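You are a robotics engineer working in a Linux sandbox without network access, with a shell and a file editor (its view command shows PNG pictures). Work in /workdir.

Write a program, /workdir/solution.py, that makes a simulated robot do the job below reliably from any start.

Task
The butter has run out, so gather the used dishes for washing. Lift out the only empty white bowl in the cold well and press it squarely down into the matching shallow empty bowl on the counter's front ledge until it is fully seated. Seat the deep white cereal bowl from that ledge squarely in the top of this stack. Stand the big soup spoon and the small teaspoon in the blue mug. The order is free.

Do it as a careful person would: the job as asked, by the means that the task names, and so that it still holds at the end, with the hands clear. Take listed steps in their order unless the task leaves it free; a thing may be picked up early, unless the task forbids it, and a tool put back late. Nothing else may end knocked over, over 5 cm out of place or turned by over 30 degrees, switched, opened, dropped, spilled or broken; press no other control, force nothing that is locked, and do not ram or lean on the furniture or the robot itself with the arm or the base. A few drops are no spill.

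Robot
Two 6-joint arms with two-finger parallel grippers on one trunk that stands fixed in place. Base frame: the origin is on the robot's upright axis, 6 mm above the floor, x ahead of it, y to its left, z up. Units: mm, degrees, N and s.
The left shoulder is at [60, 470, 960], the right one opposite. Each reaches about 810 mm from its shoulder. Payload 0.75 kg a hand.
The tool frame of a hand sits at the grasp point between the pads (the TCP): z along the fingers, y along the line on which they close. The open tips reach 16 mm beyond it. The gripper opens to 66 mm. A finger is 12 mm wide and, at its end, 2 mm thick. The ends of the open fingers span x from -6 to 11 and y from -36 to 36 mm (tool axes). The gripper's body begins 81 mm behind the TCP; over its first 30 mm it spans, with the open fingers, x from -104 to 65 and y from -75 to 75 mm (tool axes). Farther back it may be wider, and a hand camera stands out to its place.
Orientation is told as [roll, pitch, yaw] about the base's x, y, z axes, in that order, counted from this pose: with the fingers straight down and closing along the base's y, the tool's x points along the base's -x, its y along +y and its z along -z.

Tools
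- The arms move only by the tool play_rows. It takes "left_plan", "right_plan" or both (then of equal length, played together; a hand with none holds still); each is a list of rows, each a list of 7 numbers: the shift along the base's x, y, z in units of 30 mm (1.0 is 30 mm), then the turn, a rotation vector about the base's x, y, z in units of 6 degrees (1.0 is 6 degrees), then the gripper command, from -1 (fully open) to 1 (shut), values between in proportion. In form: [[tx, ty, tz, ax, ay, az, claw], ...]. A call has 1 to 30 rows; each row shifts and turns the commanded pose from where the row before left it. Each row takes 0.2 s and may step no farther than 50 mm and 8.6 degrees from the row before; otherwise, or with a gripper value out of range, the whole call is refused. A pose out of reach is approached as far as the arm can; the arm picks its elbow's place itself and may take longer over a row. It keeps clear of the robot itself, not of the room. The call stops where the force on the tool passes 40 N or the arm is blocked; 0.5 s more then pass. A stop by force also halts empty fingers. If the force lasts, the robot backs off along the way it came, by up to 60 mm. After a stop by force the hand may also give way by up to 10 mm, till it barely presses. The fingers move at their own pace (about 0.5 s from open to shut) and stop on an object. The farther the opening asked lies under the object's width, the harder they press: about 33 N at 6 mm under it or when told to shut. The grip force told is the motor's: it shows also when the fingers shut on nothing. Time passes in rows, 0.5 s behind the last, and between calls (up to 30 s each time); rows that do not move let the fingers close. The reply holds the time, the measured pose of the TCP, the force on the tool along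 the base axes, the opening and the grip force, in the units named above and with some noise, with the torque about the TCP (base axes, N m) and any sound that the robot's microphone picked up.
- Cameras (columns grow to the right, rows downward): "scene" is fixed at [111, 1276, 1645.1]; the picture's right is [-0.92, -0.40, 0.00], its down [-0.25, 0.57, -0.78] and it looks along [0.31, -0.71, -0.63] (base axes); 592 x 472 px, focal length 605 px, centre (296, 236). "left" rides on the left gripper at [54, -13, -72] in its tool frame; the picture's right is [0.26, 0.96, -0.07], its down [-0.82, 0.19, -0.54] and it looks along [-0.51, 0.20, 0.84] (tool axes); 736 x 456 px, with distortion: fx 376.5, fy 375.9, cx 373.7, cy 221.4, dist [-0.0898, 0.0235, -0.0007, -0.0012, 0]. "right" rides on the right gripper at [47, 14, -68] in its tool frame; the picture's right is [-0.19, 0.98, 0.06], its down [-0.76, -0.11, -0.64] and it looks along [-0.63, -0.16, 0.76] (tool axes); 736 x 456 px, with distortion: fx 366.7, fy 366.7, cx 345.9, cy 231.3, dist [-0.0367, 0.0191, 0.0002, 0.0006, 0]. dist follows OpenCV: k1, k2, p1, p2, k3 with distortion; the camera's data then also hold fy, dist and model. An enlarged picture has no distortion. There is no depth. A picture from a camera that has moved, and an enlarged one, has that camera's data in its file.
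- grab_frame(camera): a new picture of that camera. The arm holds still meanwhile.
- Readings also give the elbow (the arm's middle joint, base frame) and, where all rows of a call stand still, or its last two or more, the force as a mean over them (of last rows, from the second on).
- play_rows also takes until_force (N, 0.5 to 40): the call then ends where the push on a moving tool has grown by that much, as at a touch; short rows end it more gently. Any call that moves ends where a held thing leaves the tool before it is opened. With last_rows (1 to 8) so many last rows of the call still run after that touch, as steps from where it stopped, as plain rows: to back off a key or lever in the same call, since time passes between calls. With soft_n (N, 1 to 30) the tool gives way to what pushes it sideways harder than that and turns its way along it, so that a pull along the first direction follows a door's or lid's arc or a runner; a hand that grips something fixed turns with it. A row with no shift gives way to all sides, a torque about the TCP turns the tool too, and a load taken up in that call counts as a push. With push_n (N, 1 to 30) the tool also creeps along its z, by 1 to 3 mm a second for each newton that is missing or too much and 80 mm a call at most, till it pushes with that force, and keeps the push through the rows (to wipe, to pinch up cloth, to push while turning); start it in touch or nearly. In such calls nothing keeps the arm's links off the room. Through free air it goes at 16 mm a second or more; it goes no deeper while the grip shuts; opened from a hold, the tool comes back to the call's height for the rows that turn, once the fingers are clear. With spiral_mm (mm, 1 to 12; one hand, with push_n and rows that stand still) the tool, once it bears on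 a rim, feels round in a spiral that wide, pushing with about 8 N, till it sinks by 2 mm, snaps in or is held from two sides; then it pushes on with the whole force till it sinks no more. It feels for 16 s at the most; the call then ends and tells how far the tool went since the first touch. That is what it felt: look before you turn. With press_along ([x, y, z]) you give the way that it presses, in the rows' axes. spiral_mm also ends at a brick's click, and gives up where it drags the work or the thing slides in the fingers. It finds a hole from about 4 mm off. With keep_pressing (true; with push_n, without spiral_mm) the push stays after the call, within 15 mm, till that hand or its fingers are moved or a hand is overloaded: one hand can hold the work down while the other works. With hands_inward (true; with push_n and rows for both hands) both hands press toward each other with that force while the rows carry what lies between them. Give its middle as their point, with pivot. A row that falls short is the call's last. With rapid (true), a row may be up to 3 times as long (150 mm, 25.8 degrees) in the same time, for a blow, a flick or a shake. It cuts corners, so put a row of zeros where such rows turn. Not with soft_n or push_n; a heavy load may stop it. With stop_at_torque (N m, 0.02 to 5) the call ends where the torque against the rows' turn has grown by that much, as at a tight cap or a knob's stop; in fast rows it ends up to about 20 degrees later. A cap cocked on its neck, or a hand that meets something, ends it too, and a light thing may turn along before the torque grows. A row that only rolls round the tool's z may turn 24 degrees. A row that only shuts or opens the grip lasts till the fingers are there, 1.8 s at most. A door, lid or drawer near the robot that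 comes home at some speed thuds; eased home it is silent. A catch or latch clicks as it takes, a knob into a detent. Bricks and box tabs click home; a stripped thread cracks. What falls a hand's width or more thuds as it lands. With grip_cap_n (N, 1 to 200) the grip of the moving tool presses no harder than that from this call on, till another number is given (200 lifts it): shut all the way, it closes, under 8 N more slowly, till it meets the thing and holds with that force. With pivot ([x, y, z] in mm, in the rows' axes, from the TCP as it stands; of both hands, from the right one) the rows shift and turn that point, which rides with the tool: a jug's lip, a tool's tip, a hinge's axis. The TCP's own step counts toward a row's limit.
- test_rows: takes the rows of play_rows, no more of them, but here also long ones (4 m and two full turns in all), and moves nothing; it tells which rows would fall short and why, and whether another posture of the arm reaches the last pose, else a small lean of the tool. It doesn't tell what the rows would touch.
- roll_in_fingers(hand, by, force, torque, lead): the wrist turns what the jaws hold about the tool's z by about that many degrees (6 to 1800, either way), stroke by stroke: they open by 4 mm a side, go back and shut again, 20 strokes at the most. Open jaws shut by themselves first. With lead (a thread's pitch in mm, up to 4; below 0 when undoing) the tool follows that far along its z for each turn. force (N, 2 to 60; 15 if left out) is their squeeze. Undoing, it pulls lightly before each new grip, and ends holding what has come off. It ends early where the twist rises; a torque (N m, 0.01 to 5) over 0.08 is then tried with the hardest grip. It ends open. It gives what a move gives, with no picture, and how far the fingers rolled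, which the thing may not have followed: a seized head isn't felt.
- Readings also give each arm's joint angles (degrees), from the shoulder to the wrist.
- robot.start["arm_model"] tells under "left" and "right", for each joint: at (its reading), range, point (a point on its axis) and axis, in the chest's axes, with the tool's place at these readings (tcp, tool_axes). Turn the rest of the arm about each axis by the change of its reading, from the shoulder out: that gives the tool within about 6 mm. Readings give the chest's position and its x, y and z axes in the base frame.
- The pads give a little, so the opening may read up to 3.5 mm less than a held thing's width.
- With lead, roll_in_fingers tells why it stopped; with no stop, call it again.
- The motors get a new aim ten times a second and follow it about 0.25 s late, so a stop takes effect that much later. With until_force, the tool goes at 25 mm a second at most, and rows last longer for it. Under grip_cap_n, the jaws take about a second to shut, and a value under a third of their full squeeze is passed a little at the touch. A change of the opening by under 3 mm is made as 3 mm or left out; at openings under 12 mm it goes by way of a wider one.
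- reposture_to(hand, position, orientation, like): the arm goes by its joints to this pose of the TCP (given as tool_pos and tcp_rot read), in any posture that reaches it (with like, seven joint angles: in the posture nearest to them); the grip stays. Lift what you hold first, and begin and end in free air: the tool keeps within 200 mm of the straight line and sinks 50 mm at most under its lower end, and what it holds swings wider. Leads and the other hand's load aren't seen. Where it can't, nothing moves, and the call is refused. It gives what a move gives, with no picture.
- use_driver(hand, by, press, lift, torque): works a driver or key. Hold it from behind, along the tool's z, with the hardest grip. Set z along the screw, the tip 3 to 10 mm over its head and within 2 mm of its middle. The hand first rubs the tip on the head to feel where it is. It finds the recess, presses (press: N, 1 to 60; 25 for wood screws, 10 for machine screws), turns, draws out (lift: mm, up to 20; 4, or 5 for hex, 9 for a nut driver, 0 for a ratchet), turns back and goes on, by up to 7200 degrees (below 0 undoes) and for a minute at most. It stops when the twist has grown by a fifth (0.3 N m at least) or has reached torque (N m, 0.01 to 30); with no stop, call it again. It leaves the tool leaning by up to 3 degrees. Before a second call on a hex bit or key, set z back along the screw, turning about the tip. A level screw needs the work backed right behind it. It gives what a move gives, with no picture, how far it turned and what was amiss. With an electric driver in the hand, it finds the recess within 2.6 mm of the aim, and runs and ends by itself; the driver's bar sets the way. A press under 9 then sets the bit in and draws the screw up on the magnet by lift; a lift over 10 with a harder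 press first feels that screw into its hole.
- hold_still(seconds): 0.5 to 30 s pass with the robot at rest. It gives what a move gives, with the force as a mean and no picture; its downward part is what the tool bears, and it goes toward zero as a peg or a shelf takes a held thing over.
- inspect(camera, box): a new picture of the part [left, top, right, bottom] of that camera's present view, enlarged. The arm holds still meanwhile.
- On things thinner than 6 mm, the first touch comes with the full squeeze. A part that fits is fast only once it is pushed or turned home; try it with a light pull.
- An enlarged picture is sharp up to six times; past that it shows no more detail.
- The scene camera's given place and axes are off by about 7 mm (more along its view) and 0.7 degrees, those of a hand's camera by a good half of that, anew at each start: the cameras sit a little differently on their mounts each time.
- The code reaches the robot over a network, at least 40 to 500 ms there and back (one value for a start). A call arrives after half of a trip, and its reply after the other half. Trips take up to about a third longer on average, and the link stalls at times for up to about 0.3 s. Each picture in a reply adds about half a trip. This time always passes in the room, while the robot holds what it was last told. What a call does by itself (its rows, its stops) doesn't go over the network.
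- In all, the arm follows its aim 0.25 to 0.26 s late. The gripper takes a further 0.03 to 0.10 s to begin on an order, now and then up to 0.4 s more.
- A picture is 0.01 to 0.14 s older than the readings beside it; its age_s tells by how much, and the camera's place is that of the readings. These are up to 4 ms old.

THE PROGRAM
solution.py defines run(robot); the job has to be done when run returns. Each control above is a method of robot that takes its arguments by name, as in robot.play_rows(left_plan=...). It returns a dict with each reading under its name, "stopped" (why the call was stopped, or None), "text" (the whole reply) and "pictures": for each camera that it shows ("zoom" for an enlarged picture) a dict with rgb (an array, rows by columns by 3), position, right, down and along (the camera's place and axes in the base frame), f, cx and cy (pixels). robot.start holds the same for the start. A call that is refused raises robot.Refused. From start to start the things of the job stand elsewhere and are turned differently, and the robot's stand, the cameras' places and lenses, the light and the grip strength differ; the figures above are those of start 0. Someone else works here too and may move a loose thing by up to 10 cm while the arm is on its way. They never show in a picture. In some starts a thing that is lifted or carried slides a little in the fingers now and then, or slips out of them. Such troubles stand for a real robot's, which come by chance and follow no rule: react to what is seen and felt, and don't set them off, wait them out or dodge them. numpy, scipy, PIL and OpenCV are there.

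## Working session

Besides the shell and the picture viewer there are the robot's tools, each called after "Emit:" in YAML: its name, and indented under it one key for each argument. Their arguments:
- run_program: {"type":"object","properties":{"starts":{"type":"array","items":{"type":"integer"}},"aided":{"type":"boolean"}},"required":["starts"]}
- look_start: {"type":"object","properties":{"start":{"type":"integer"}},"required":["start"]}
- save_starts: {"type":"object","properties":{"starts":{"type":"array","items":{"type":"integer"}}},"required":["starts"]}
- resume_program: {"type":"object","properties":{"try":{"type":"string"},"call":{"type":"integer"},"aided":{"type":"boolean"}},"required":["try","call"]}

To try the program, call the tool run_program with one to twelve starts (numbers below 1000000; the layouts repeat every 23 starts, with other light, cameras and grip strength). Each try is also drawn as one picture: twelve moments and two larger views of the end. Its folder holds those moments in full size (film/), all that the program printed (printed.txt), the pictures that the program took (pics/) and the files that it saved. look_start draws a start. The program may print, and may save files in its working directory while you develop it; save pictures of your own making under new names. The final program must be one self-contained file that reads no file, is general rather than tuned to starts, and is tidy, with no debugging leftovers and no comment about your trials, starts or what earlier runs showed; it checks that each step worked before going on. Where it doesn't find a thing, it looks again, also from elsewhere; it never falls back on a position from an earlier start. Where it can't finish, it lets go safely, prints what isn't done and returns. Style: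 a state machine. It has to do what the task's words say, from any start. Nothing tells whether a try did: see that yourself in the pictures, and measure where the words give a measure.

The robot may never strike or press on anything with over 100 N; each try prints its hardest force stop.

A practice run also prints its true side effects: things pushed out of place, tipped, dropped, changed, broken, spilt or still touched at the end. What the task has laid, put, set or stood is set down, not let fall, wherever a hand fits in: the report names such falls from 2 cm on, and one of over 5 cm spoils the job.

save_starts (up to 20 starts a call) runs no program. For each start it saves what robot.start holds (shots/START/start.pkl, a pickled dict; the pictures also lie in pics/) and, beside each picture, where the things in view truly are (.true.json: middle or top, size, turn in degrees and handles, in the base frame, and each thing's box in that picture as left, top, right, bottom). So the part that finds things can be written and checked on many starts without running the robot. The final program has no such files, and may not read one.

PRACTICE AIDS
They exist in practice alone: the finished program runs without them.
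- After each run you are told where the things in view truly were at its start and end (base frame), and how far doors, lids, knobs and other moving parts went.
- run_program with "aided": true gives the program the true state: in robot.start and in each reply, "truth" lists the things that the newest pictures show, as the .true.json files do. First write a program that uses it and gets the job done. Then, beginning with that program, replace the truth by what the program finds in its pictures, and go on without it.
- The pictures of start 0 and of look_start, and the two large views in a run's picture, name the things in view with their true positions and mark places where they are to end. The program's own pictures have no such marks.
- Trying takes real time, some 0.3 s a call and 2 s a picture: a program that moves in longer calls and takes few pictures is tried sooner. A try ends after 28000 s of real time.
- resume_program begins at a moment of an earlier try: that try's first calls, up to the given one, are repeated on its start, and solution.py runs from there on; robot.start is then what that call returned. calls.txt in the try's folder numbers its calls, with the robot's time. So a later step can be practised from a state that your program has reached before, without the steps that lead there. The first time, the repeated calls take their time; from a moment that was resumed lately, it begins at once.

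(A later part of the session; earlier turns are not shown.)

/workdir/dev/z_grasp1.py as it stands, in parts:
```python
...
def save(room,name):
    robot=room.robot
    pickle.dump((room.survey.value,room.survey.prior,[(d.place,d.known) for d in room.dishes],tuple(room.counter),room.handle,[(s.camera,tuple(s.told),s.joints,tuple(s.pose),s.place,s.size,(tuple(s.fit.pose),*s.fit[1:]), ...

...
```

```bash
cd /workdir && cat src/i_job.py
```

```text
# ------------------------------------------------------------------ the job

class Job:
    """The state machine. Each state is a method that returns the next one."""

    MOST_SETBACKS = 8
    MOST_STIRS = 2  # since each one shifts the stack a little
    SEATED = 1.0  # the most that a seated bowl may be felt to stand over its seat
    LEVEL = 2.0  # a tilt that isn't worth correcting
    SQUARE = 3.5  # the most that a seated bowl may tilt

    def __init__(self, robot):
        self.room = room = Room(robot)
        self.troubles = (Setback, robot.Refused)
        self.todo = {room: self.look_round, room.butter: self.feel_base, room.cereal: self.find_bowl,
                     **{spoon: self.find_spoon for spoon in room.spoons}}
        self.setbacks = dict.fromkeys(self.todo, 0)
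        self.doubted, self.fallbacks, self.jolted, self.stirs = [], [], False, 0
        self.item = self.arm = self.grasp = self.held = self.place = self.home = self.missing_at = None
        self.on_base = None  # the arm as it stood with its fingers on the floor of the lowest bowl

    def run(self):
        state = self.choose
        while state:
            try:
                state = state()
            except self.troubles as trouble:
                print(f"Setback: {trouble}")
                state, self.missing_at = self.recover, getattr(trouble, "place", None)

    def choose(self):
        """Goes on with the first thing that is left to do and not given up."""
        room = self.room
        for item, state in self.todo.items():
            waits = room in self.todo or (item is room.cereal and room.stack is room.base)
            if self.setbacks[item] < self.MOST_SETBACKS and (item is room or not waits):
                self.item, self.missing_at = item, self.missing_at if item is self.item else None
                return state
        return self.finish

    def done(self):
        del self.todo[self.item]
        return self.choose

    def doubt(self, place):
        """Turns back for a fresh look at the thing in work, unless one has already shown it in this place."""
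        if all(norm(place - other) > 8 for other in self.doubted):
            self.doubted.append(place)
            raise Setback(f"the {self.item.name} is not seen where it was")

    def pick_up(self, points, heights, carry):
        """Shuts the fingers on the thing that these points lie on, lifts it and goes on to `carry`."""
        self.arm.grip(0)
        self.arm.load = self.held.apply(points)
        self.fallbacks = [carry, carry, self.put_back, self.put_down, self.finish]
        self.arm.lift(heights)
        return carry

    def look_round(self):
        self.room.map_out()
        return self.done

    def feel_base(self):
        """Feels for the floor of the empty bowl on the ledge, from which the others' seats are reckoned."""
        room = self.room
        self.arm = arm = room.use(room.nearest_arm(room.butter.rim, room.base.rim))
        room.top_of_stack(arm)
        with self.pressing():
            self.on_base = copy.copy(arm)
        if abs(self.on_base.lowest - room.survey.counter - SHALLOW.floor) > 9:
            raise Setback(f"the {room.base.name}'s floor is not felt")
        self.todo[self.item] = self.find_bowl
        return self.find_bowl

    def find_bowl(self):
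        """Looks where a bowl stands, and chooses the arm and the grasp."""
        room, bowl = self.room, self.item
        if not bowl.known:
            return self.find_fallen_bowl
        self.arm = arm = room.use(room.nearest_arm(bowl.rim, room.stack.rim))
        room.locate(bowl, arm)
        self.grasp = bowl_grasp(arm, bowl)
        if self.grasp.clearance < -5:
            raise Setback(f"the {bowl.name} can't be reached")
        return self.take_bowl

    def find_fallen_bowl(self):
        """Looks where a bowl has got to that has left the hand. It may have hit the stack, which is seated anew."""
        room, bowl = self.room, self.item
        lost = bowl.rim if self.missing_at is None else self.missing_at
        if not room.seek_fallen(bowl, lost):
            if norm(level(lost - room.stack.rim)) > 1.6 * bowl.shape.radius:
                raise Setback(f"the {bowl.name} is not found", lost)
            self.jolted = room.stack is not room.base
            return self.count_in_stack
        if room.stack is not room.base and not room.covers_stack(bowl):
            self.todo = {room.stack: self.square_bowl, **self.todo}
        return self.choose

    def take_bowl(self):
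        """Pinches the wall of a bowl, if a last look shows it still in its place."""
        room, arm, bowl, grasp = self.room, self.arm, self.item, self.grasp
        arm.opening = RIM_GAP
        arm.travel(arm.raised(grasp.pose, 150), 20)
        if not arm.lower(grasp.pose, (110, 75, 45)):
            raise Setback(f"the way down to the {bowl.name} is blocked")
        if not (room.stands_still(bowl, room.zoom(bowl.rim, 130)) or room.stands_still(bowl, room.shoot(arm.side))):
            self.doubt(bowl.rim)
        arm.lower(grasp.pose, (20, 6, 0))
        arm.ease_down(grasp.pose.p[2] + 3)
        if arm.pose.p[2] > grasp.pose.p[2] + 8:
            raise Setback(f"the fingers don't get over the {bowl.name}'s rim")
        self.held = grasp.held.shifted(arm.pose.local(grasp.pose.p) * [1, 0, 1])
        bowl.known, self.home = False, self.home if bowl.fallen else bowl.rim
        return self.pick_up(bowl.shape.skin, (25, 60, 120, 190) if bowl.height < 0 else (25, 50),
                            self.clear_stack if room.covers_stack(bowl) else self.carry_bowl)

    def clear_stack(self):
        """Takes a bowl that has lain across the stack back to its place on the ledge."""
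        place = placing_pose(self.room, self.arm, self.held, all_round(self.home), self.room.stack, 45)
        self.grasp = self.grasp._replace(pose=place.times(self.held.inverse()))
        return self.put_back

    def carry_bowl(self):
        """Brings a bowl over the stack, and looks how it hangs and where the stack is."""
        room, arm, bowl = self.room, self.arm, self.item
        for _ in range(4):
            seat = room.stack.rim + UP * bowl.shape.nesting
            self.place = placing_pose(room, arm, self.held, all_round(seat), room.stack, 80)
            tool = self.place.times(self.held.inverse())
            if not self.wedged:
                arm.travel(arm.raised(tool, 110), 35)
            if self.wedged:
                return self.regrip_bowl
            arm.lower(tool, (80, 62))
            held, seen = room.held_bowl(arm, bowl.shape, self.held)
            if held:
                self.held, arm.load = held, held.apply(bowl.shape.skin)
            if not seen:
                room.find_again(room.stack, arm)
            if norm(level(room.stack.rim - seat)) < 15:
                return self.nest_bowl
        raise Setback(f"the {room.stack.name} doesn't stand still")

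    @property
    def wedged(self):
        """Whether a bowl has swung down in the fingers, so that its wall holds them far apart."""
        return self.arm.gap > self.item.shape.bite / 2

    def regrip_bowl(self):
        """Squeezes a bowl that has swung down. If that doesn't right it, it goes back to be taken anew."""
        arm = self.arm
        arm.grip(0)
        if not self.wedged:
            return self.carry_bowl
        arm.load = arm.pose.local(arm.pose.times(self.held).apply(self.item.shape.skin) - UP * 40)
        return self.put_back

    def nest_bowl(self):
        """Lowers a bowl into the stack, as level as the arm can hold it, and lets go."""
        room, arm, bowl = self.room, self.arm, self.item
        seat = room.stack.rim + UP * bowl.shape.nesting
        hanging = Pose(seat, arm.pose.R @ self.held.R)
        places = (hanging.towards(Pose(seat, self.place.R), share) for share in (1, 0.7, 0.4))
        place = next((p for p in places if handiest(room, arm, self.held, [p], room.stack, 20, 0)[1]), hanging)
        tool = place.times(self.held.inverse()).shifted(UP * max(16 - bowl.shape.nesting, 1))
        above = arm.pose.apply(self.held.p)[2] - seat[2]
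        if not arm.lower(tool, [height for height in (45, 30, 18) if height < above] + [10]):
            raise Setback(f"the {bowl.name} doesn't go into the stack")
        arm.lower(tool, (4, 0))
        arm.let_go(10, 50)
        arm.lift((50,))
        return self.count_in_stack

    def count_in_stack(self):
        self.room.add_to_stack(self.item)
        self.todo[self.item] = self.square_bowl
        return self.square_bowl

    def square_bowl(self):
        """Eases down the high side of a bowl that sits askew."""
        room, bowl = self.room, self.item
        for share in (1, 0.7, 0.7):
            pose = room.top_of_stack(self.arm)
            if pose.tilt < self.LEVEL:
                break
            high = unit(np.cross(np.cross(pose.R[:, 2], UP), pose.R[:, 2])) * (bowl.shape.radius - 2)
            self.push_rim(pose.p, high, share * high[2])
        return self.rock_bowl if self.jolted else self.press_bowl

    def rock_bowl(self):
        """Rocks a bowl that has fallen into the stack, which settles the one that it has hit."""
        self.jolted = False
        for way in heading(np.array([0, 180, 90, 270])):
            self.push_rim(self.item.rim, way * (self.item.shape.radius - 2), 2)
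        return self.square_bowl

    def push_rim(self, middle, spoke, by):
        with self.fingers_over(middle + spoke, bearing(spoke) + np.array([0, 180])) as tool:
            self.arm.ease_down(tool.p[2] - by)

    def press_bowl(self):
        """Presses a bowl down, then checks that it is in its seat and level."""
        room, bowl = self.room, self.item
        with self.pressing():
            short = self.short_of_seat
        if abs(short) > 5.5:
            raise Setback(f"the {bowl.name} is not felt at the depth of its seat")
        if bowl is room.butter and short > self.SEATED:
            print(f"The {bowl.name} binds {short:.1f} mm short of its seat.")
            if self.stirs < self.MOST_STIRS:
                return self.stir_bowl
        if room.top_of_stack(self.arm).tilt > self.SQUARE:
            raise Setback(f"the {bowl.name} sits askew")
        return self.done

    def stir_bowl(self):
        """Works a bowl in that binds on the wall of the matching one, by stirring on the near side of its floor."""
        arm = self.arm
        self.stirs += 1
        with self.pressing(-24 * heading(arm.bearing_to(self.item.rim))):
            for sense in (1, -1, 1, -1):
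                arm.stir(8, sense)
                if self.short_of_seat < self.SEATED:
                    break
        return self.square_bowl

    @property
    def short_of_seat(self):
        """How far the fingertips are over the level that the top bowl's floor has when all are fully seated."""
        return self.arm.lowest - self.on_base.lowest - (self.room.stack.shape.floor - SHALLOW.floor)

    @contextlib.contextmanager
    def pressing(self, aside=ZERO):
        """Has the shut fingers press on the floor of the stack's top bowl."""
        stack = self.room.stack
        with self.fingers_over(stack.rim - UP * stack.shape.depth + aside, range(0, 360, 10)):
            self.arm.press(18, 3)
            yield

    @contextlib.contextmanager
    def fingers_over(self, point, yaws):
        """Holds the shut fingers just over a point of the stack; gives the tool's pose with them on it."""
        room, arm = self.room, self.arm
        tips = Pose(np.array([2.5, 0, TIP]), FINGERS_DOWN)
        lean = arm.within_reach(Pose(point + UP * 110, turn([0, 0, arm.bearing_to(point)]) @ FINGERS_DOWN)).R
        lean = turn(1.3 * swing_between(-UP, lean[:, 2]))
        places = [Pose(point, lean @ turn([0, 0, yaw])) for yaw in yaws]
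        tool = placing_pose(room, arm, tips, places, room.stack, 60).times(tips.inverse())
        clear = max(room.stack.rim[2] - point[2], 0) + 45
        arm.opening = 0
        arm.travel(arm.raised(tool, clear), 20)
        arm.lower(tool, (25, 12))
        yield tool
        arm.lift((30, clear))

    def find_spoon(self):
        """Looks where a spoon lies, and chooses the arm and the grasp."""
        room, spoon, near = self.room, self.item, self.missing_at
        spoon.backdrop = spoon.backdrop or room.mug_picture()
        if near is not None and norm(level(near - room.mug.rim)) < MUG_BORE:
            self.place = standing_poses(spoon.shape, room.mug, ways=[unit(level(self.arm.pose.p - near))])[0]
            return self.count_in_mug
        if not spoon.pose and not room.seek_spoons(spoon, near):
            if not spoon.hunches:
                raise Setback(f"the {spoon.name} is not found")
            spoon.pose = top_rated(spoon.hunches)
        arm = room.nearest_arm(spoon.pose.p)
        with contextlib.suppress(Setback):
            arm = spoon_plan(room, spoon)[0]
        self.arm = room.use(arm)
        room.locate_spoon(spoon, arm)
        taker, self.grasp, self.place = spoon_plan(room, spoon, arm)
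        if taker is not arm:
            raise Setback(f"the {spoon.name} lies better for the other arm")
        return self.take_spoon

    def take_spoon(self):
        """Pinches the handle of a spoon, if a last look shows it still in its place."""
        room, arm, spoon, self.held = self.room, self.arm, self.item, self.grasp.held
        arm.opening = HANDLE_GAP
        arm.travel(arm.raised(self.grasp.pose, 110), 20)
        if not arm.lower(self.grasp.pose, (75, 45)):
            raise Setback(f"the way down to the {spoon.name} is blocked")
        if not room.sight_handle(spoon, room.shoot(arm.side)):
            self.doubt(spoon.pose.p)
        arm.lower(spoon.pose.times(self.held.inverse()), (25, 12, 6))
        arm.press(3, 1.6)
        spoon.pose = None
        return self.pick_up(spoon.shape.outline[::3], (20, 45), self.shift_spoon if self.place else self.view_spoon)

    def shift_spoon(self):
        """Lays a spoon where an arm can pinch it the right way for the mug."""
        arm, tool = self.arm, self.place.times(self.held.inverse())
        arm.travel(arm.raised(tool, 45), 20)
        arm.set_down(tool)
        self.item.pose, self.missing_at = self.place, None
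        self.setbacks[self.item] += 0.5
        return self.choose

    def view_spoon(self):
        """Turns a spoon head down near the mug, and looks how it hangs in the fingers."""
        room, arm, shape, held = self.room, self.arm, self.item.shape, self.grasp.held
        tool = pose_in_mug(room, arm, shape, held).times(held.inverse())
        poses = showing_poses(room, arm, arm.raised(tool, OVER_MUG + 60))
        pictures, tools = [], []
        for pose in poses:
            arm.travel(pose, 20)
            pictures.append(room.zoom((poses[0].p + poses[1].p) / 2 - UP * 25, 150))
            tools.append(arm.pose)
        self.held = hanging_spoon(pictures, tools, shape, held) or held
        arm.load = self.held.apply(shape.outline[::3])
        return self.carry_spoon

    def carry_spoon(self):
        """Brings a spoon over the mug, and looks where the mug is."""
        room, arm, spoon, mug = self.room, self.arm, self.item, self.room.mug
        for _ in range(4):
            rim = mug.rim
            self.place = pose_in_mug(room, arm, spoon.shape, self.held)
            tool = self.place.times(self.held.inverse())
            if clear_of_rim(tool, mug).p[2] > tool.p[2] + 20:
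                raise Setback(f"the {spoon.name} is held too near its head to reach the mug's floor")
            arm.travel(arm.raised(tool, OVER_MUG + 60), 20)
            arm.lower(tool, (OVER_MUG + 25, OVER_MUG + 5))
            if not room.observe(room.zoom(rim + UP * 30, 170), [mug]):
                room.find_again(mug, arm)
            self.place = self.place.shifted(mug.rim - rim)
            if norm(mug.rim - rim) < 10:
                return self.stand_spoon
        raise Setback("the mug doesn't stand still")

    def stand_spoon(self):
        """Lowers a spoon into the mug, working it past one that is already there."""
        room, arm, spoon = self.room, self.arm, self.item
        if not arm.lower(self.place.times(self.held.inverse()), (MUG_DEPTH + 8, 78, 60)):
            raise Setback(f"the {spoon.name} doesn't go into the mug")
        rim = room.mug.rim
        room.observe(room.zoom(rim, 170), [room.mug])
        if norm(room.mug.rim - rim) > 15:
            raise Setback("the mug has been moved")
        free, ahead = room.free_side_of_mug(), unit(level(self.place.R[:, 2]))
        onward = ahead if free @ ahead > -0.3 else -0.7 * ahead
        for step, near_enough in ((0, 12), (7, 16), (14, 25), (-14, 25), (14, 42)):
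            self.place = standing_poses(spoon.shape, room.mug, 8 * free + step * onward, ways=[-ahead])[0]
            tool = clear_of_rim(self.place.times(self.held.inverse()), room.mug)
            arm.lower(tool, (40, 24, 11, 4, 0))
            if arm.pose.p[2] - tool.p[2] < near_enough:
                break
        else:
            raise Setback(f"the {spoon.name} doesn't get down to the mug's floor")
        arm.let_go(16, 60, 20)
        arm.lift((50,))
        return self.count_in_mug

    def count_in_mug(self):
        self.item.pose, self.item.in_mug = self.place, True
        self.todo[self.item] = self.check_spoon
        return self.check_spoon

    def check_spoon(self):
        """Makes sure that a spoon stands in the mug: it is seen there, or else nowhere on the ledge."""
        room, spoon = self.room, self.item
        if room.sight_in_mug(spoon):
            return self.done
        room.locate(room.mug, room.use(self.arm))
        lying = Spoon(spoon.name, spoon.shape)
        if room.seek_spoons(lying, room.mug.rim):
            spoon.pose, spoon.in_mug, self.todo[spoon] = lying.pose, False, self.find_spoon
            raise Setback(f"the {spoon.name} has missed the mug")
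        print(f"The {spoon.name} is not clearly seen in the mug, but lies nowhere else.")
        return self.done

    def recover(self):
        """Gets the hand clear. If it still holds something, it tries twice more and then puts it back."""
        self.setbacks[self.item] += 1
        arm = self.arm
        if arm and len(arm.load):
            self.missing_at = arm.pose.apply(self.held.p)
        with contextlib.suppress(*self.troubles):
            while arm and arm.lowest < self.room.survey.counter + 105 and arm.lift((50,)) > 10:
                pass
        return self.fallbacks.pop(0) if arm and len(arm.load) else self.choose

    def put_back(self):
        arm, tool = self.arm, self.grasp.pose
        arm.travel(arm.raised(tool, 45 if tool.p[2] > self.room.survey.counter else 190), 20)
        arm.set_down(tool)
        self.missing_at = tool.p
        return self.recover

    def put_down(self):
        arm = self.arm
        arm.set_down(arm.pose.shifted(UP * (self.room.survey.counter - arm.lowest)))
        return self.recover

    def finish(self):
        for arm in self.room.arms.values():
            with contextlib.suppress(*self.troubles):
                self.room.park(arm)
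        left = [item.name for item in self.todo if item is not self.room]
        print("Not done: " + ", ".join(left) if left else "All done.")


def run(robot):
    """Does the job, and prints whether all of it is done."""
    Job(robot).run()
```

```bash
cd /workdir && cat src/h_plans.py && ls runs/067_start165 runs/067_start165/pics | head -100 && cat runs/067_start165/printed.txt
```

```text
# ------------------------------------------------------------------ choosing grasps

RIM_GAP, HANDLE_GAP = 40.0, 34.0
HANDLE_SHARE = 0.29  # where a spoon is pinched, as a share of its length from the handle's end
MUG_DEPTH, MUG_BORE = 88.0, 35.0
OVER_MUG = MUG_DEPTH + 22

# `pose` is the tool's; `held` is the thing's pose in the tool frame once the fingers have squared it up.
Grasp = namedtuple("Grasp", "score clearance pose held")


def rim_pinch(dish, flip, azimuth, steeper, pitch, skew):
    """The tool's pose to pinch a bowl's wall, and how it then holds the bowl.

    The pads are `steeper` than the wall and `skew` to the rim, and the fingers are pitched in their plane.
    """
    out, around = heading(azimuth), heading(azimuth + 90)
    wall = turn(around * dish.shape.slant)
    closing = flip * wall @ out
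    fingers = turn(closing * pitch) @ wall @ -UP
    square = np.column_stack([np.cross(closing, fingers), closing, fingers])
    R = turn(wall @ UP * skew) @ turn(-around * steeper) @ square
    lip = out * (dish.shape.radius - 2)
    past = dish.shape.bite / np.cos(np.radians(pitch)) ** 0.5 - TIP
    return dish.pose.times(Pose(lip + R[:, 2] * past, R)), Pose(lip + fingers * past, square).inverse()


def bowl_grasp(arm, dish):
    """The best way for this arm to pinch a bowl: clear of things, and as square to the wall as can be."""
    obstacles = arm.obstacles(arm.side)

    def rated(flip, angles):
        pose, held = rim_pinch(dish, flip, *angles)
        slack = arm.slack(pose)
        if slack < 0.5:
            return Grasp(-1000 - arm.distance_to(pose.apply([0, 0, -200])), -1000, pose, held)
        clearance = arm.clearance([pose, arm.raised(pose, 50)], obstacles, RIM_GAP, [dish.name, "food"]).min()
        score = 30 * np.tanh(clearance / 16) + min(clearance, 0) + min(slack, 12) / 4
        return Grasp(score - np.abs(angles) @ [0, 0.25, 0.1, 0.2], clearance, pose, held)

    seeds = [(flip, np.array(angles, float)) for flip, *angles in itertools.product(
        (1, -1), range(0, 360, 15), (0, 25, 45), range(-45, 46, 15), (0,))]
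    seeds.sort(key=lambda seed: -rated(*seed).score)
    chance, results = np.random.default_rng(0), []
    for flip, angles in seeds[:8]:
        best = rated(flip, angles)
        for spread in np.geomspace(9, 1, 220):
            tried = np.clip(angles + chance.normal(0, spread, 4), [-720, -10, -50, -25], [720, 45, 50, 25])
            grasp = rated(flip, tried)
            if grasp.score > best.score:
                best, angles = grasp, tried
        results.append(best)
    return max(results, key=lambda grasp: grasp.score)


def handiest(room, arm, held, places, dish, above, least=3.0):
    """Of these poses for a held thing in a dish, the best to come down to from `above` higher, with its score.

    It is the better, the less the arm hides the dish from the scene camera.
    """
    obstacles, sight, best = room.obstacles(arm.side), {"sight": room.sight_line(dish.rim)}, (-np.inf, None)
    touching = [dish.name, "counter", *(spoon.name for spoon in room.spoons if spoon.in_mug and dish is room.mug)]
    for place in places:
        pose = place.times(held.inverse())
        way = [pose.shifted(UP * by) for by in (0, above / 2, above)]
        slack = arm.slack(*way)
        clearance = arm.clearance(way, obstacles, 20, touching).min() if slack > least else 0
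        if clearance > 4:
            score = (min(clearance, 30) + min(slack, 25) - np.abs(arm.joints_at(pose) - arm.told_joints).max() / 15
                     + min(arm.clearance(way[1:], sight, 20, sight).min() - 45, 0) / 4)
            best = max(best, (score, place), key=lambda entry: entry[0])
    return best


def placing_pose(room, arm, held, places, dish, above):
    place = handiest(room, arm, held, places, dish, above)[1]
    if not place:
        raise Setback(f"the {arm.side} arm has no room at the {dish.name}")
    return place


def all_round(point):
    return [Pose(point, turn([0, 0, yaw])) for yaw in range(0, 360, 10)]


def handle_pinch(shape, flip, pitch, roll, share):
    """The tool's pose in a lying spoon's frame: tips on the counter, fingers pitched towards the head."""
    fingers, closing = turn([roll, 0, 0]) @ turn([0, -pitch, 0]) @ -UP, turn([roll, 0, 0]) @ [0, flip, 0]
    R = np.column_stack([np.cross(closing, fingers), closing, fingers])
    heel = [FINGER[0, 2] if flip * pitch > 0 else FINGER[0, 1], 0, TIP]
    return Pose(np.array([(share - 0.5) * shape.length, 0, 0]) - R @ heel, R)


def standing_poses(shape, mug, aside=ZERO, gap=6.0, ways=AROUND[::4]):
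    """Poses of a spoon on the mug's floor, `aside` from its middle, with its back `gap` from the rim."""
    poses = []
    for way in ways:
        lean = np.degrees(np.arctan2(MUG_BORE - gap - aside @ way - shape.tip[2], MUG_DEPTH))
        R = turn([0, 0, bearing(-way)]) @ turn([0, 90 - lean, 0])
        poses.append(Pose(mug.rim - UP * MUG_DEPTH + aside - R @ shape.tip, R))
    return poses


def pose_in_mug(room, arm, shape, held):
    """The pose in which to stand a held spoon: as clear of the rim and of the other spoon as the arm can reach."""
    for aside, gap in ((8, 6), (6, 2), (0, 0)):
        places = standing_poses(shape, room.mug, aside * room.free_side_of_mug(), gap)
        place = handiest(room, arm, held, places, room.mug, OVER_MUG)[1]
        if place:
            return place
    raise Setback(f"the {arm.side} arm has no room at the mug")


def showing_poses(room, arm, tool):
    """Two poses near this one in which the scene camera sees a hanging spoon from beside the hand."""
    sight, inward = unit(level(tool.p - room.scene.pose.p)), -heading(arm.bearing_to(tool.p))
    across, obstacles, rated = unit(inward - sight * (inward @ sight)), room.obstacles(arm.side), [(-1, [tool, tool])]
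    for yaw, back in itertools.product(range(-90, 91, 10), (0, 50, 100)):
        pose = swung(tool, tool.p, UP * yaw).shifted(inward * back)
        poses = [pose.shifted(55 * across), pose]
        slack = arm.slack(*poses)
        if slack > 5 and arm.clearance(poses, obstacles).min() > 20:
            side_on = min(abs(pose.R[:, 1] @ sight), 0.85)
            rated.append((side_on - abs(yaw) / 300 - back / 1000 + min(slack, 20) / 150, poses))
    return top_rated(rated)


def clear_of_rim(tool, mug):
    """The tool's pose, raised if its fingers would come down on the mug's rim."""
    points = tool.apply(finger_sections(20, 60).reshape(-1, 3)) - mug.rim
    over_wall = np.abs(norm(level(points)) - (MUG.radius + MUG_BORE) / 2) < 6
    return tool.shifted(UP * np.max(3 - points[over_wall, 2], initial=0))


def standing_pinches(room, arm, shape):
    """The pinches with which an arm can stand a spoon in the mug, each with its merit."""
    pinches = []
    for flip, pitch in itertools.product((1, -1), (34, 28, 20, 10, 1)):
        pinch = handle_pinch(shape, flip, pitch, 0, HANDLE_SHARE - 0.04 * (pitch < 15))
        score, place = handiest(room, arm, pinch.inverse(), standing_poses(shape, room.mug), room.mug, OVER_MUG, 13)
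        if place:
            pinches.append((pinch, score / 2 - abs(pitch - 26) / 3))
    return pinches


def shifting_pinches(shape):
    """The pinches that are good enough to lay a spoon elsewhere, each with its merit."""
    return [(handle_pinch(shape, flip, pitch, roll, share), -abs(roll) / 2 - abs(pitch) / 8 - 20 * abs(share - 0.45))
            for flip, pitch, roll, share in itertools.product(
                (1, -1), range(-39, 42, 10), (0, -10, 10, -20, 20, -32, 32), (0.55, 0.42, 0.3, 0.12))
            if HANDLE_GAP / 2 * np.sin(np.radians(abs(roll))) < shape.handle_point(share * shape.length)[2] - 1]


def spoon_grasp(arm, pose, pinches, obstacles, least):
    """The best of these pinches for a spoon lying in this pose that keeps `least` from things, or None."""
    grasps = []
    for pinch, merit in pinches:
        tool = pose.times(pinch)
        slack = arm.slack(tool)
        if slack > 4:
            clearance = arm.clearance([tool, arm.raised(tool, 45)], obstacles, HANDLE_GAP, ["counter"]).min()
            if clearance > least:
                score = merit + 25 * np.tanh(clearance / 15) + min(slack, 12)
                grasps.append(Grasp(score, clearance, tool, pinch.inverse()))
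    return max(grasps, key=lambda grasp: grasp.score, default=None)


def free_spots(room, spoon):
    """Yields poses in which a spoon would lie clear of all else on the ledge, the nearest first."""
    things = [thing for name, thing in room.things().items() if name != spoon.name]
    spots = [Pose(point, turn([0, 0, yaw]) @ spoon.pose.R) for yaw in range(-150, 181, 30)
             for point in plane_grid(room.on_counter(room.mug.rim), 320, 40).reshape(-1, 3)]
    for spot in sorted(spots, key=lambda s: norm(s.p - spoon.pose.p) + angle_between(s.R[:, 0], spoon.pose.R[:, 0])):
        outline = spot.apply(spoon.shape.outline[::4])
        depth = -room.counter.beyond_edge(outline)
        if (30 < depth.min() and depth.max() < room.counter.LEDGE_DEPTH - 30
                and all(thing.distance(outline).min() > 30 for thing in things)):
            yield spot


def spoon_plan(room, spoon, present=None):
    """Which arm takes a spoon and how, and where it lays it if it can't go to the mug at once."""
    arms = list(room.arms.values())
    obstacles = {name: thing for name, thing in room.obstacles().items() if name != spoon.name}
    pinches = {arm: standing_pinches(room, arm, spoon.shape) for arm in arms}

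    def ranked(grasps):
        return sorted(((arm, grasp) for arm, grasp in zip(arms, grasps) if grasp),
                      key=lambda pair: -pair[1].score - 12 * (pair[0] in room.calibrated) - 60 * (pair[0] is present))

    for arm, grasp in ranked(spoon_grasp(arm, spoon.pose, pinches[arm], obstacles, 12) for arm in arms):
        return arm, grasp, None
    rough = shifting_pinches(spoon.shape)
    for arm, grasp in ranked(spoon_grasp(arm, spoon.pose, rough, obstacles, 2) for arm in arms):
        for spot in free_spots(room, spoon):
            if (spoon_grasp(arm, spot, [(grasp.held.inverse(), 0)], obstacles, 15)
                    and any(all(spoon_grasp(taker, spot.shifted(off), pinches[taker], obstacles, 15)
                                for off in 15 * AROUND[::30]) for taker in {arm, *room.calibrated})):
                return arm, grasp, spot
    raise Setback(f"the {spoon.name} can't be taken where it lies")


runs/067_start165:
calls.txt
film
film.png
pics
printed.txt
solution.py

runs/067_start165/pics:
000_left.json
000_left.png
000_right.json
000_right.png
000_scene.json
000_scene.png
001_scene.json
001_scene.png
002_zoom.json
002_zoom.png
003_zoom.json
003_zoom.png
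004_zoom.json
004_zoom.png
005_zoom.json
005_zoom.png
006_zoom.json
006_zoom.png
009_left.json
009_left.png
011_left.json
011_left.png
014_left.json
014_left.png
017_left.json
017_left.png
021_left.json
021_left.png
024_left.json
024_left.png
027_zoom.json
027_zoom.png
037_left.json
037_left.png
044_zoom.json
044_zoom.png
071_zoom.json
071_zoom.png
085_zoom.json
085_zoom.png
102_zoom.json
102_zoom.png
120_zoom.json
120_zoom.png
130_zoom.json
130_zoom.png
132_left.json
132_left.png
138_zoom.json
138_zoom.png
148_zoom.json
148_zoom.png
151_left.json
151_left.png
153_left.json
153_left.png
156_zoom.json
156_zoom.png
165_zoom.json
165_zoom.png
167_left.json
167_left.png
173_zoom.json
173_zoom.png
184_zoom.json
184_zoom.png
196_zoom.json
196_zoom.png
205_zoom.json
205_zoom.png
206_zoom.json
206_zoom.png
207_zoom.json
207_zoom.png
208_zoom.json
208_zoom.png
211_right.json
211_right.png
214_right.json
214_right.png
216_right.json
216_right.png
219_right.json
219_right.png
221_right.json
221_right.png
224_right.json
224_right.png
226_right.json
226_right.png
230_right.json
Setback: the left hand has lost its hold
Setback: the right hand has lost its hold
Setback: the teaspoon is not where it was
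Setback: the teaspoon is not where it was
Setback: the teaspoon is not where it was
Setback: the teaspoon is not where it was
Setback: the teaspoon is not where it was
Setback: the teaspoon is not where it was
Setback: the teaspoon is not where it was
Not done: teaspoon
```

```bash
cd /workdir && cat src/f_arm.py && sed -n 205,300p runs/067_start165/calls.txt | cut -c1-260
```

```text
# ------------------------------------------------------------------ one arm

FULL_GAP = 66.0
TIP = 16.0
NO_LOAD = np.zeros((0, 3))


class Setback(Exception):
    """A step did not work out. If a thing has gone missing, `place` is where it was last."""

    def __init__(self, why, place=None):
        super().__init__(why)
        self.place = place


def balls(xs, ys, zs, radius):
    return [[*point, radius] for point in itertools.product(xs, ys, zs)]


def placed(some_balls, pose):
    return np.column_stack([pose.apply(some_balls[:, :3]), some_balls[:, 3]])


# Balls (x, y, z, radius) that fill the gripper without its fingers: rail, plate, motor and bracket.
GRIPPER = np.array(balls([-6, 6], np.linspace(-65, 65, 9), [-87], 13) + balls([-25, 25], [-15, 15], [-95], 9)
                   + balls([-28, -3], [0], [-114], 21) + balls([-58], [0], [-122], 16)
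                   + balls([-97], [-10, 10], [-112], 17) + balls([-78], [-10, 10], [-120], 16))
# The same for the link behind it, which does not roll with the tool.
WRIST = np.array(balls([0], [-14, 14], [-150, -175, -200], 20) + balls([-24], [0], [-150], 21))


class Arm:
    """Moves one arm between true poses. `obstacles(side)` gives what is in its way, by name."""

    def __init__(self, robot, side, survey, obstacles):
        self.robot, self.side, self.survey, self.obstacles = robot, side, survey, obstacles
        self.kinematics = survey.kinematics[side]
        self.opening = FULL_GAP
        self.lead = np.zeros(6)  # which way each motor is pulling against its friction, from -1 to 1
        self.load = NO_LOAD  # points all over what the fingers hold, in the tool frame
        self.read(robot.start)
        lens = Picture(robot.start["pictures"][side], side, self.told, self.told_joints, FULL_GAP)
        self.mount = self.told.inverse().times(lens.told)
        self.gripper = np.vstack([GRIPPER, [*self.mount.apply([0, 0, -9]), 13]])

    def read(self, reply):
        turned = Rotation.from_euler("xyz", reply[f"{self.side}_tcp_rot"], degrees=True).as_matrix()
        self.told = Pose(np.array(reply[f"{self.side}_tool_pos"], float), turned @ FINGERS_DOWN)
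        self.told_joints = self.kinematics.joints(reply[f"{self.side}_joint angles"])
        self.force = np.array(reply[f"{self.side}_force"], float)
        self.gap = reply[f"{self.side}_finger_gap"]

    @property
    def pose(self):
        return self.survey.correction(self.side, self.told_joints).times(self.told)

    @property
    def lowest(self):
        """The height of the lowest point of the fingertips and their load."""
        return self.pose.apply([UP * TIP, *self.load])[:, 2].min()

    def joints_at(self, pose):
        """The joint readings at which the tool truly has this pose."""
        errors = self.survey.value
        return self.kinematics.inverse(pose.shifted(-errors[self.side, "shoulder"])) - errors[self.side, "joints"]

    def pose_at(self, joints):
        return self.survey.correction(self.side, joints).times(self.kinematics.forward(joints))

    def slack(self, *poses):
        return min(self.kinematics.slack(self.joints_at(pose)) for pose in poses)

    def bearing_to(self, point):
        return bearing(point - self.kinematics.shoulder)

    def distance_to(self, point):
        return norm(level(point - self.kinematics.shoulder))

    def body(self, pose):
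        """Balls that fill the gripper, the wrist and the forearm."""
        _, elbow, wrist = self.kinematics.chain(self.kinematics.inverse(pose))
        hinge = unit(np.cross(wrist - elbow, pose.R[:, 2]))
        frame = Pose(pose.p, np.column_stack([np.cross(hinge, pose.R[:, 2]), hinge, pose.R[:, 2]]))
        forearm = np.column_stack([np.linspace(elbow, wrist, 13)[:-1], np.full(12, 27)])
        return np.vstack([placed(self.gripper, pose), placed(WRIST, frame), forearm])

    def clearance(self, poses, obstacles, gap=None, touching=()):
        """Least distance to the obstacles, for each pose. Fingers and load may meet those in `touching`."""
        fingers = finger_sections(self.gap if gap is None else gap, 7).reshape(-1, 3)
        held = np.pad(np.vstack([fingers, self.load]), ((0, 0), (0, 1)))
        parts = np.array([np.vstack([placed(held, pose), self.body(pose)]) for pose in poses])
        least = np.full(len(poses), np.inf)
        for name, thing in obstacles.items():
            gaps = thing.distance(parts[..., :3]) - parts[..., 3]
            least = np.minimum(least, gaps[:, len(held) if name in touching else 0:].min(1))
        return least

    def aim(self, joints):
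        """The pose to command so that the soft joints come to rest at these readings."""
        reach = self.distance_to(self.kinematics.chain(joints)[2]) / 600
        sag = np.array([0, 2.0 * reach - 0.3, 0.3, 0, 0, 0])
        friction = np.array([0.12, 0.4 + 0.6 * reach, 0.3, 0.2, 0.2, 0.2])
        return self.kinematics.forward(joints + self.lead * friction - sag)

    def send(self, steps, **options):
        """Plays rows of shifts and turns. Returns why it stopped, or None."""
        rows = [[*map(float, np.divide(step, [30, 30, 30, 6, 6, 6])), 1 - 2 * self.opening / FULL_GAP]
                for step in steps]
        for first in range(0, len(rows), 30):
            reply = self.robot.play_rows(**{f"{self.side}_plan": rows[first:first + 30]}, **options)
            self.read(reply)
            if reply["stopped"]:
                self.lead = np.array([0, 1, 1, 0, 0, 0])
            if len(self.load) and self.gap < 0.8:
                lost, self.load = self.pose.apply(self.load), NO_LOAD
                raise Setback(f"the {self.side} hand has lost its hold", lost[lost[:, 2].argmin()])
            if reply["stopped"]:
                return reply["stopped"]
        return None

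    def play(self, poses, rest=0, **options):
        """Goes through these poses, then stands for `rest` rows. Returns why it stopped, or None."""
        steps, joints = [], self.kinematics.inverse(self.told)
        before = self.aim(joints)
        for wanted in map(self.joints_at, poses):
            self.lead = np.clip(self.lead + (wanted - joints) / 0.3, -1, 1)
            pose = self.aim(wanted)
            shift, spin = pose.p - before.p, turn_vector(pose.R @ before.R.T)
            count = int(max(norm(shift) / 45, norm(spin) / 8, abs(wanted[2] - joints[2]) / 7)) + 1
            steps += [np.append(shift, spin) / count] * count
            joints, before = wanted, pose
        return self.send(steps + [np.zeros(6)] * rest, **options)

    def grip(self, opening):
        self.opening = opening
        self.play([], rest=3)

    def line(self, goal, step):
        """Goes straight to a pose, by `step` a row. Returns why it stopped, or None."""
        start = self.pose
        count = int(max(norm(goal.p - start.p), 4 * norm(turn_vector(goal.R @ start.R.T))) / step) + 1
        return self.play([start.towards(goal, (k + 1) / count) for k in range(count)])

    def lower(self, goal, heights):
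        """Comes down over a pose in stages. If something holds the tool up, it eases off and returns False."""
        for height in heights:
            pushed = 0
            for _ in range(2):
                stopped = self.line(self.raised(goal, height), 20)
                short = self.pose.p[2] - goal.p[2] - height
                if short < 0.1 * height + 5:
                    break
                pushed = 0 if stopped else pushed + short
            else:
                self.send([[0, 0, pushed / 4, 0, 0, 0]] * 4)
                return False
        return True

    def ease_down(self, height):
        """Sinks to a height in steps too short to overshoot it, unless something bears the tool before."""
        for _ in range(int(self.pose.p[2] - height + 25) // 2):
            if self.pose.p[2] > height + 1:
                self.send([[0, 0, -2, 0, 0, 0]])

    def press(self, force, seconds):
        """Creeps straight down until the tool bears on something with that force."""
        return self.play([], rest=round(seconds / 0.2), push_n=force, press_along=[0, 0, -1])

    def stir(self, force, sense):
        """Bears down with that force while going round, in one sense or the other, in flat loops that die away."""
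        rows = np.arange(31)
        loops = heading(sense * rows * 360 / 7) * np.interp(rows, [0, 2, 20, 29], [0, 13, 13, 0])[:, None]
        self.send(np.pad(np.diff(loops, axis=0), ((0, 0), (0, 3))), push_n=force, press_along=[0, 0, -1])

    def hop(self):
        """Bends a stretched elbow by an upward and a downward stroke, which leave the tool a little higher.

        If it bends while the shoulder rises, their frictions add up to a force reading that stops the arm.
        """
        joints = self.told_joints
        if joints[2] < self.kinematics.crank + 45:
            up = [(-0.6, -1)] + [(-1.7, -0.4)] * 5 + [(-1, -0.1), (-0.5, 0.2)]
            down = [(0.5, 1)] + [(0.35, 3.5)] * 4
            self.play([self.pose_at(joints + [0, shoulder, elbow, 0, -elbow, 0])
                       for shoulder, elbow in np.cumsum(up + down, 0)])

    def lift(self, heights):
        """Rises in stages. Returns how far it got."""
        start = self.pose
        for height in heights:
            for _ in range(4):
                if self.pose.p[2] > start.p[2] + height - 8 or not self.line(self.raised(start, height), 12):
                    break
                self.hop()
        return self.pose.p[2] - start.p[2]

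    def let_go(self, wider, back, up=0):
        """Opens the fingers a little and draws them back along themselves."""
        self.load = NO_LOAD
        self.grip(min(self.gap + wider, FULL_GAP))
        self.line(self.pose.shifted(UP * up - self.pose.R[:, 2] * back), 6)

    def set_down(self, goal):
        """Lowers the load from right over a pose until something bears it, and lets go."""
        self.lower(goal, [*np.arange(25, self.pose.p[2] - goal.p[2] - 10, 30)[::-1], 12, 6])
        self.press(3, 1.6)
        self.let_go(16, 40)

    def route(self, goal, margin):
        """Poses on the lowest way to goal that keeps `margin` from things, or None. A load goes in an arch."""
        start, obstacles = self.pose, self.obstacles(self.side)
        first, last = self.joints_at(start), self.joints_at(goal)
        count = int(max(np.abs(last - first).max() / 6, norm(goal.p - start.p) / 22)) + 2
        shares = np.linspace(0, 1, count)
        swing = [self.pose_at(first + share * (last - first)) for share in shares]
        arch = UP * abs(goal.p[2] - start.p[2]) if len(self.load) else ZERO
        direct = [Pose(start.p + share * (goal.p - start.p + (1 - share) * arch), pose.R)
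                  for share, pose in zip(shares, swing)]
        at_ends = np.minimum(self.clearance([start, goal], obstacles) - 5, margin)
        for lift, way in itertools.product((0, 20, 45, 75, 110, 160, 220), (direct, swing)):
            ramp = np.arange(0, lift, 20)
            poses = ([self.raised(start, by) for by in ramp] + [self.raised(pose, lift) for pose in way]
                     + [self.raised(goal, by) for by in ramp[::-1]])
            joints = np.array([self.joints_at(pose) for pose in poses])
            gained = 3 * (len(ramp) + np.arange(count))
            across = np.clip(np.minimum(at_ends[0] + gained, at_ends[1] + gained[::-1]), 5, margin)
            wanted = np.concatenate([np.full(len(ramp), at_ends[0]), across, np.full(len(ramp), at_ends[1])])
            if (self.slack(*poses) > min(self.slack(start, goal), 3) - 2
                    and np.abs(np.diff(joints, axis=0)).max() < 25
                    and (self.clearance(poses, obstacles) >= wanted).all()):
                return poses[1:]
        return None

    def within_reach(self, pose, slack=3.0):
        """A pose with the fingers tipped outward as far as it takes to leave the joints that much slack."""
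        across = heading(self.bearing_to(pose.p) - 90)
        for tip in range(0, 50, 2):
            tipped = Pose(pose.p, turn(across * tip) @ pose.R)
            if self.slack(tipped) >= slack - 1e-6:
                break
        return tipped

    def raised(self, pose, by):
        return self.within_reach(pose.shifted(UP * by), min(self.slack(pose), 3))

    def aside(self, sight):
        """A pose near the present one in which the arm and its load are out of a line of sight."""
        pose, obstacles = self.pose, self.obstacles(self.side)
        inward = -heading(self.bearing_to(pose.p))
        poses = [swung(self.raised(pose.shifted(inward * back), up), self.kinematics.shoulder, UP * swing)
                 for back, up, swing in itertools.product((0, 60, 120), (20, 70), range(-24, 25, 6))]
        poses = [p for p in poses if self.slack(p) > 3 and self.clearance([p], obstacles)[0] > 20]
        return max(poses + [pose], key=lambda p: min(self.clearance([p], {"": sight})[0], 110) - norm(p.p - pose.p) / 9)

    def view_of(self, target, distance, yaw=0.0, outward=10.0, leftward=0.0, margin=45.0):
        """The safe pose nearest to the one asked for that has target in the clear part of the picture."""
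        obstacles, facing = self.obstacles(self.side), turn([0, 0, self.bearing_to(target)])
        above_fingers = FINGERS_DOWN @ self.mount.R @ [0, -0.25, 1]
        aim = turn(swing_between(above_fingers, -UP)) @ FINGERS_DOWN
        changes = np.array(list(itertools.product((0, -35, 35, 70, 120), (0, -25, 25, -50, 50, -90, 90),
                                                  range(-30, 51, 10), (0, -15, 15))))
        for change in changes[np.argsort(norm(changes / [40, 25, 10, 15]))]:
            far, spin, out, left = change + [distance, yaw, outward, leftward]
            sight = facing @ turn([left, -out, 0])
            R = sight @ turn([0, 0, spin]) @ aim
            pose = Pose(target + sight[:, 2] * far - R @ self.mount.p, R)
            if self.slack(pose) > 7 and self.clearance([pose], obstacles)[0] > margin:
                return pose
        raise Setback(f"the {self.side} camera can't be brought over there")

    def travel(self, goal, margin=30.0):
        """Goes round things to a pose. The joints' friction alone can stop it, so it goes on while it gains."""
        stops = []
        while len(stops) < 12 and sum(norm(stop - self.pose.p) < 6 for stop in stops) < 3:
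            poses = self.route(goal, margin) or self.route(goal, margin / 2)
            if not poses:
                raise Setback(f"no clear way for the {self.side} arm")
            if not self.play(poses, rest=1) and norm(self.pose.p - goal.p) < 35:
                return
            stops.append(self.pose.p)
            self.hop()
        raise Setback(f"the {self.side} arm is stopped on its way")


205 411.4 s grab_frame
206 423.2 s play_rows
207 427.1 s play_rows
208 427.3 s grab_frame
209 435.1 s inspect
210 442.6 s inspect
211 452.6 s play_rows
212 452.9 s grab_frame
213 462.8 s play_rows
214 467.4 s play_rows
215 467.7 s grab_frame
216 477.1 s play_rows
217 477.3 s grab_frame
218 484.2 s play_rows
219 488.1 s play_rows
220 488.3 s grab_frame
221 496.3 s play_rows
222 501.7 s play_rows
223 502.0 s grab_frame
224 511.1 s play_rows
225 513.3 s play_rows
226 513.6 s grab_frame
227 521.0 s play_rows
228 521.3 s grab_frame
229 530.1 s play_rows
230 532.5 s play_rows
231 532.8 s grab_frame
232 539.0 s play_rows
233 539.4 s grab_frame
234 545.9 s play_rows
235 546.2 s grab_frame
236 553.1 s play_rows
237 557.5 s play_rows
238 557.8 s grab_frame
239 564.5 s play_rows
240 564.8 s grab_frame
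241 571.0 s play_rows
242 571.3 s grab_frame
243 577.1 s play_rows
244 577.4 s grab_frame
245 584.0 s play_rows
246 584.3 s grab_frame
247 588.7 s inspect
248 592.9 s inspect
249 600.3 s play_rows
250 600.6 s grab_frame
251 607.3 s play_rows
252 611.9 s play_rows
253 612.2 s grab_frame
254 618.5 s play_rows
255 618.8 s grab_frame
256 625.7 s play_rows
257 629.5 s play_rows
258 629.8 s grab_frame
259 637.8 s play_rows
260 643.2 s play_rows
261 643.5 s grab_frame
262 652.8 s play_rows
263 655.0 s play_rows
264 655.3 s grab_frame
265 662.8 s play_rows
266 663.1 s grab_frame
267 671.9 s play_rows
268 674.3 s play_rows
269 674.6 s grab_frame
270 681.0 s play_rows
271 681.2 s grab_frame
272 688.3 s play_rows
273 688.5 s grab_frame
274 695.8 s play_rows
275 700.6 s play_rows
276 700.9 s grab_frame
277 706.7 s play_rows
278 707.0 s grab_frame
279 713.5 s play_rows
280 713.8 s grab_frame
281 719.8 s play_rows
282 720.1 s grab_frame
283 727.0 s play_rows
284 727.2 s grab_frame
285 731.6 s inspect
286 736.1 s inspect
287 743.4 s play_rows
288 743.7 s grab_frame
289 750.5 s play_rows
290 755.2 s play_rows
291 755.4 s grab_frame
292 761.5 s play_rows
293 761.8 s grab_frame
294 769.2 s play_rows
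295 773.0 s play_rows
296 773.3 s grab_frame
297 781.3 s play_rows
298 786.7 s play_rows
299 787.0 s grab_frame
300 796.5 s play_rows
```

```bash
cd /workdir && sed -n 165,206p runs/067_start165/calls.txt | cut -c1-200; ls runs/067_start165/pics | grep png | sed -n 38,70p | tr '\n' ' '
```

```text
165 303.4 s play_rows
166 307.2 s play_rows
167 308.6 s play_rows
168 311.0 s play_rows
169 314.9 s play_rows
170 315.1 s inspect
171 316.0 s inspect
172 316.4 s inspect
173 323.9 s inspect
174 336.6 s play_rows
175 336.9 s grab_frame
176 342.5 s play_rows
177 342.8 s grab_frame
178 345.7 s play_rows
179 345.9 s grab_frame
180 353.5 s play_rows
181 354.7 s play_rows
182 355.0 s grab_frame
183 357.2 s play_rows
184 357.5 s grab_frame
185 362.6 s play_rows
186 362.8 s grab_frame
187 366.0 s play_rows
188 366.3 s grab_frame
189 372.5 s play_rows
190 373.7 s play_rows
191 374.9 s play_rows
192 375.2 s grab_frame
193 376.6 s play_rows
194 377.6 s play_rows
195 378.6 s play_rows
196 381.0 s play_rows
197 382.6 s play_rows
198 384.0 s play_rows
199 385.4 s play_rows
200 388.7 s play_rows
201 393.8 s play_rows
202 394.1 s grab_frame
203 406.7 s play_rows
204 411.1 s play_rows
205 411.4 s grab_frame
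206 423.2 s play_rows
208_zoom.png 211_right.png 214_right.png 216_right.png 219_right.png 221_right.png 224_right.png 226_right.png 230_right.png 241_right.png 245_left.png 248_right.png 249_zoom.png 251_zoom.png 253_right.png 257_left.png 259_left.png 263_right.png 266_left.png 269_right.png 272_right.png 275_left.png 277_left.png 279_left.png 283_right.png 285_right.png 287_right.png 289_right.png 292_right.png 293_zoom.png 294_zoom.png 296_right.png 299_left.png 
```

```bash
cd /workdir && python -c "
from PIL import Image
fs=['226_right','230_right','241_right','245_left','248_right','249_zoom']
ims=[Image.open(f'runs/067_start165/pics/{f}.png').convert('RGB').resize((736,456)) for f in fs]
o=Image.new('RGB',(736*2,456*3))
for i,m in enumerate(ims): o.paste(m,((i%2)*736,(i//2)*456))
o.save('/tmp/m165.png')"
```

```text
(no output)
```

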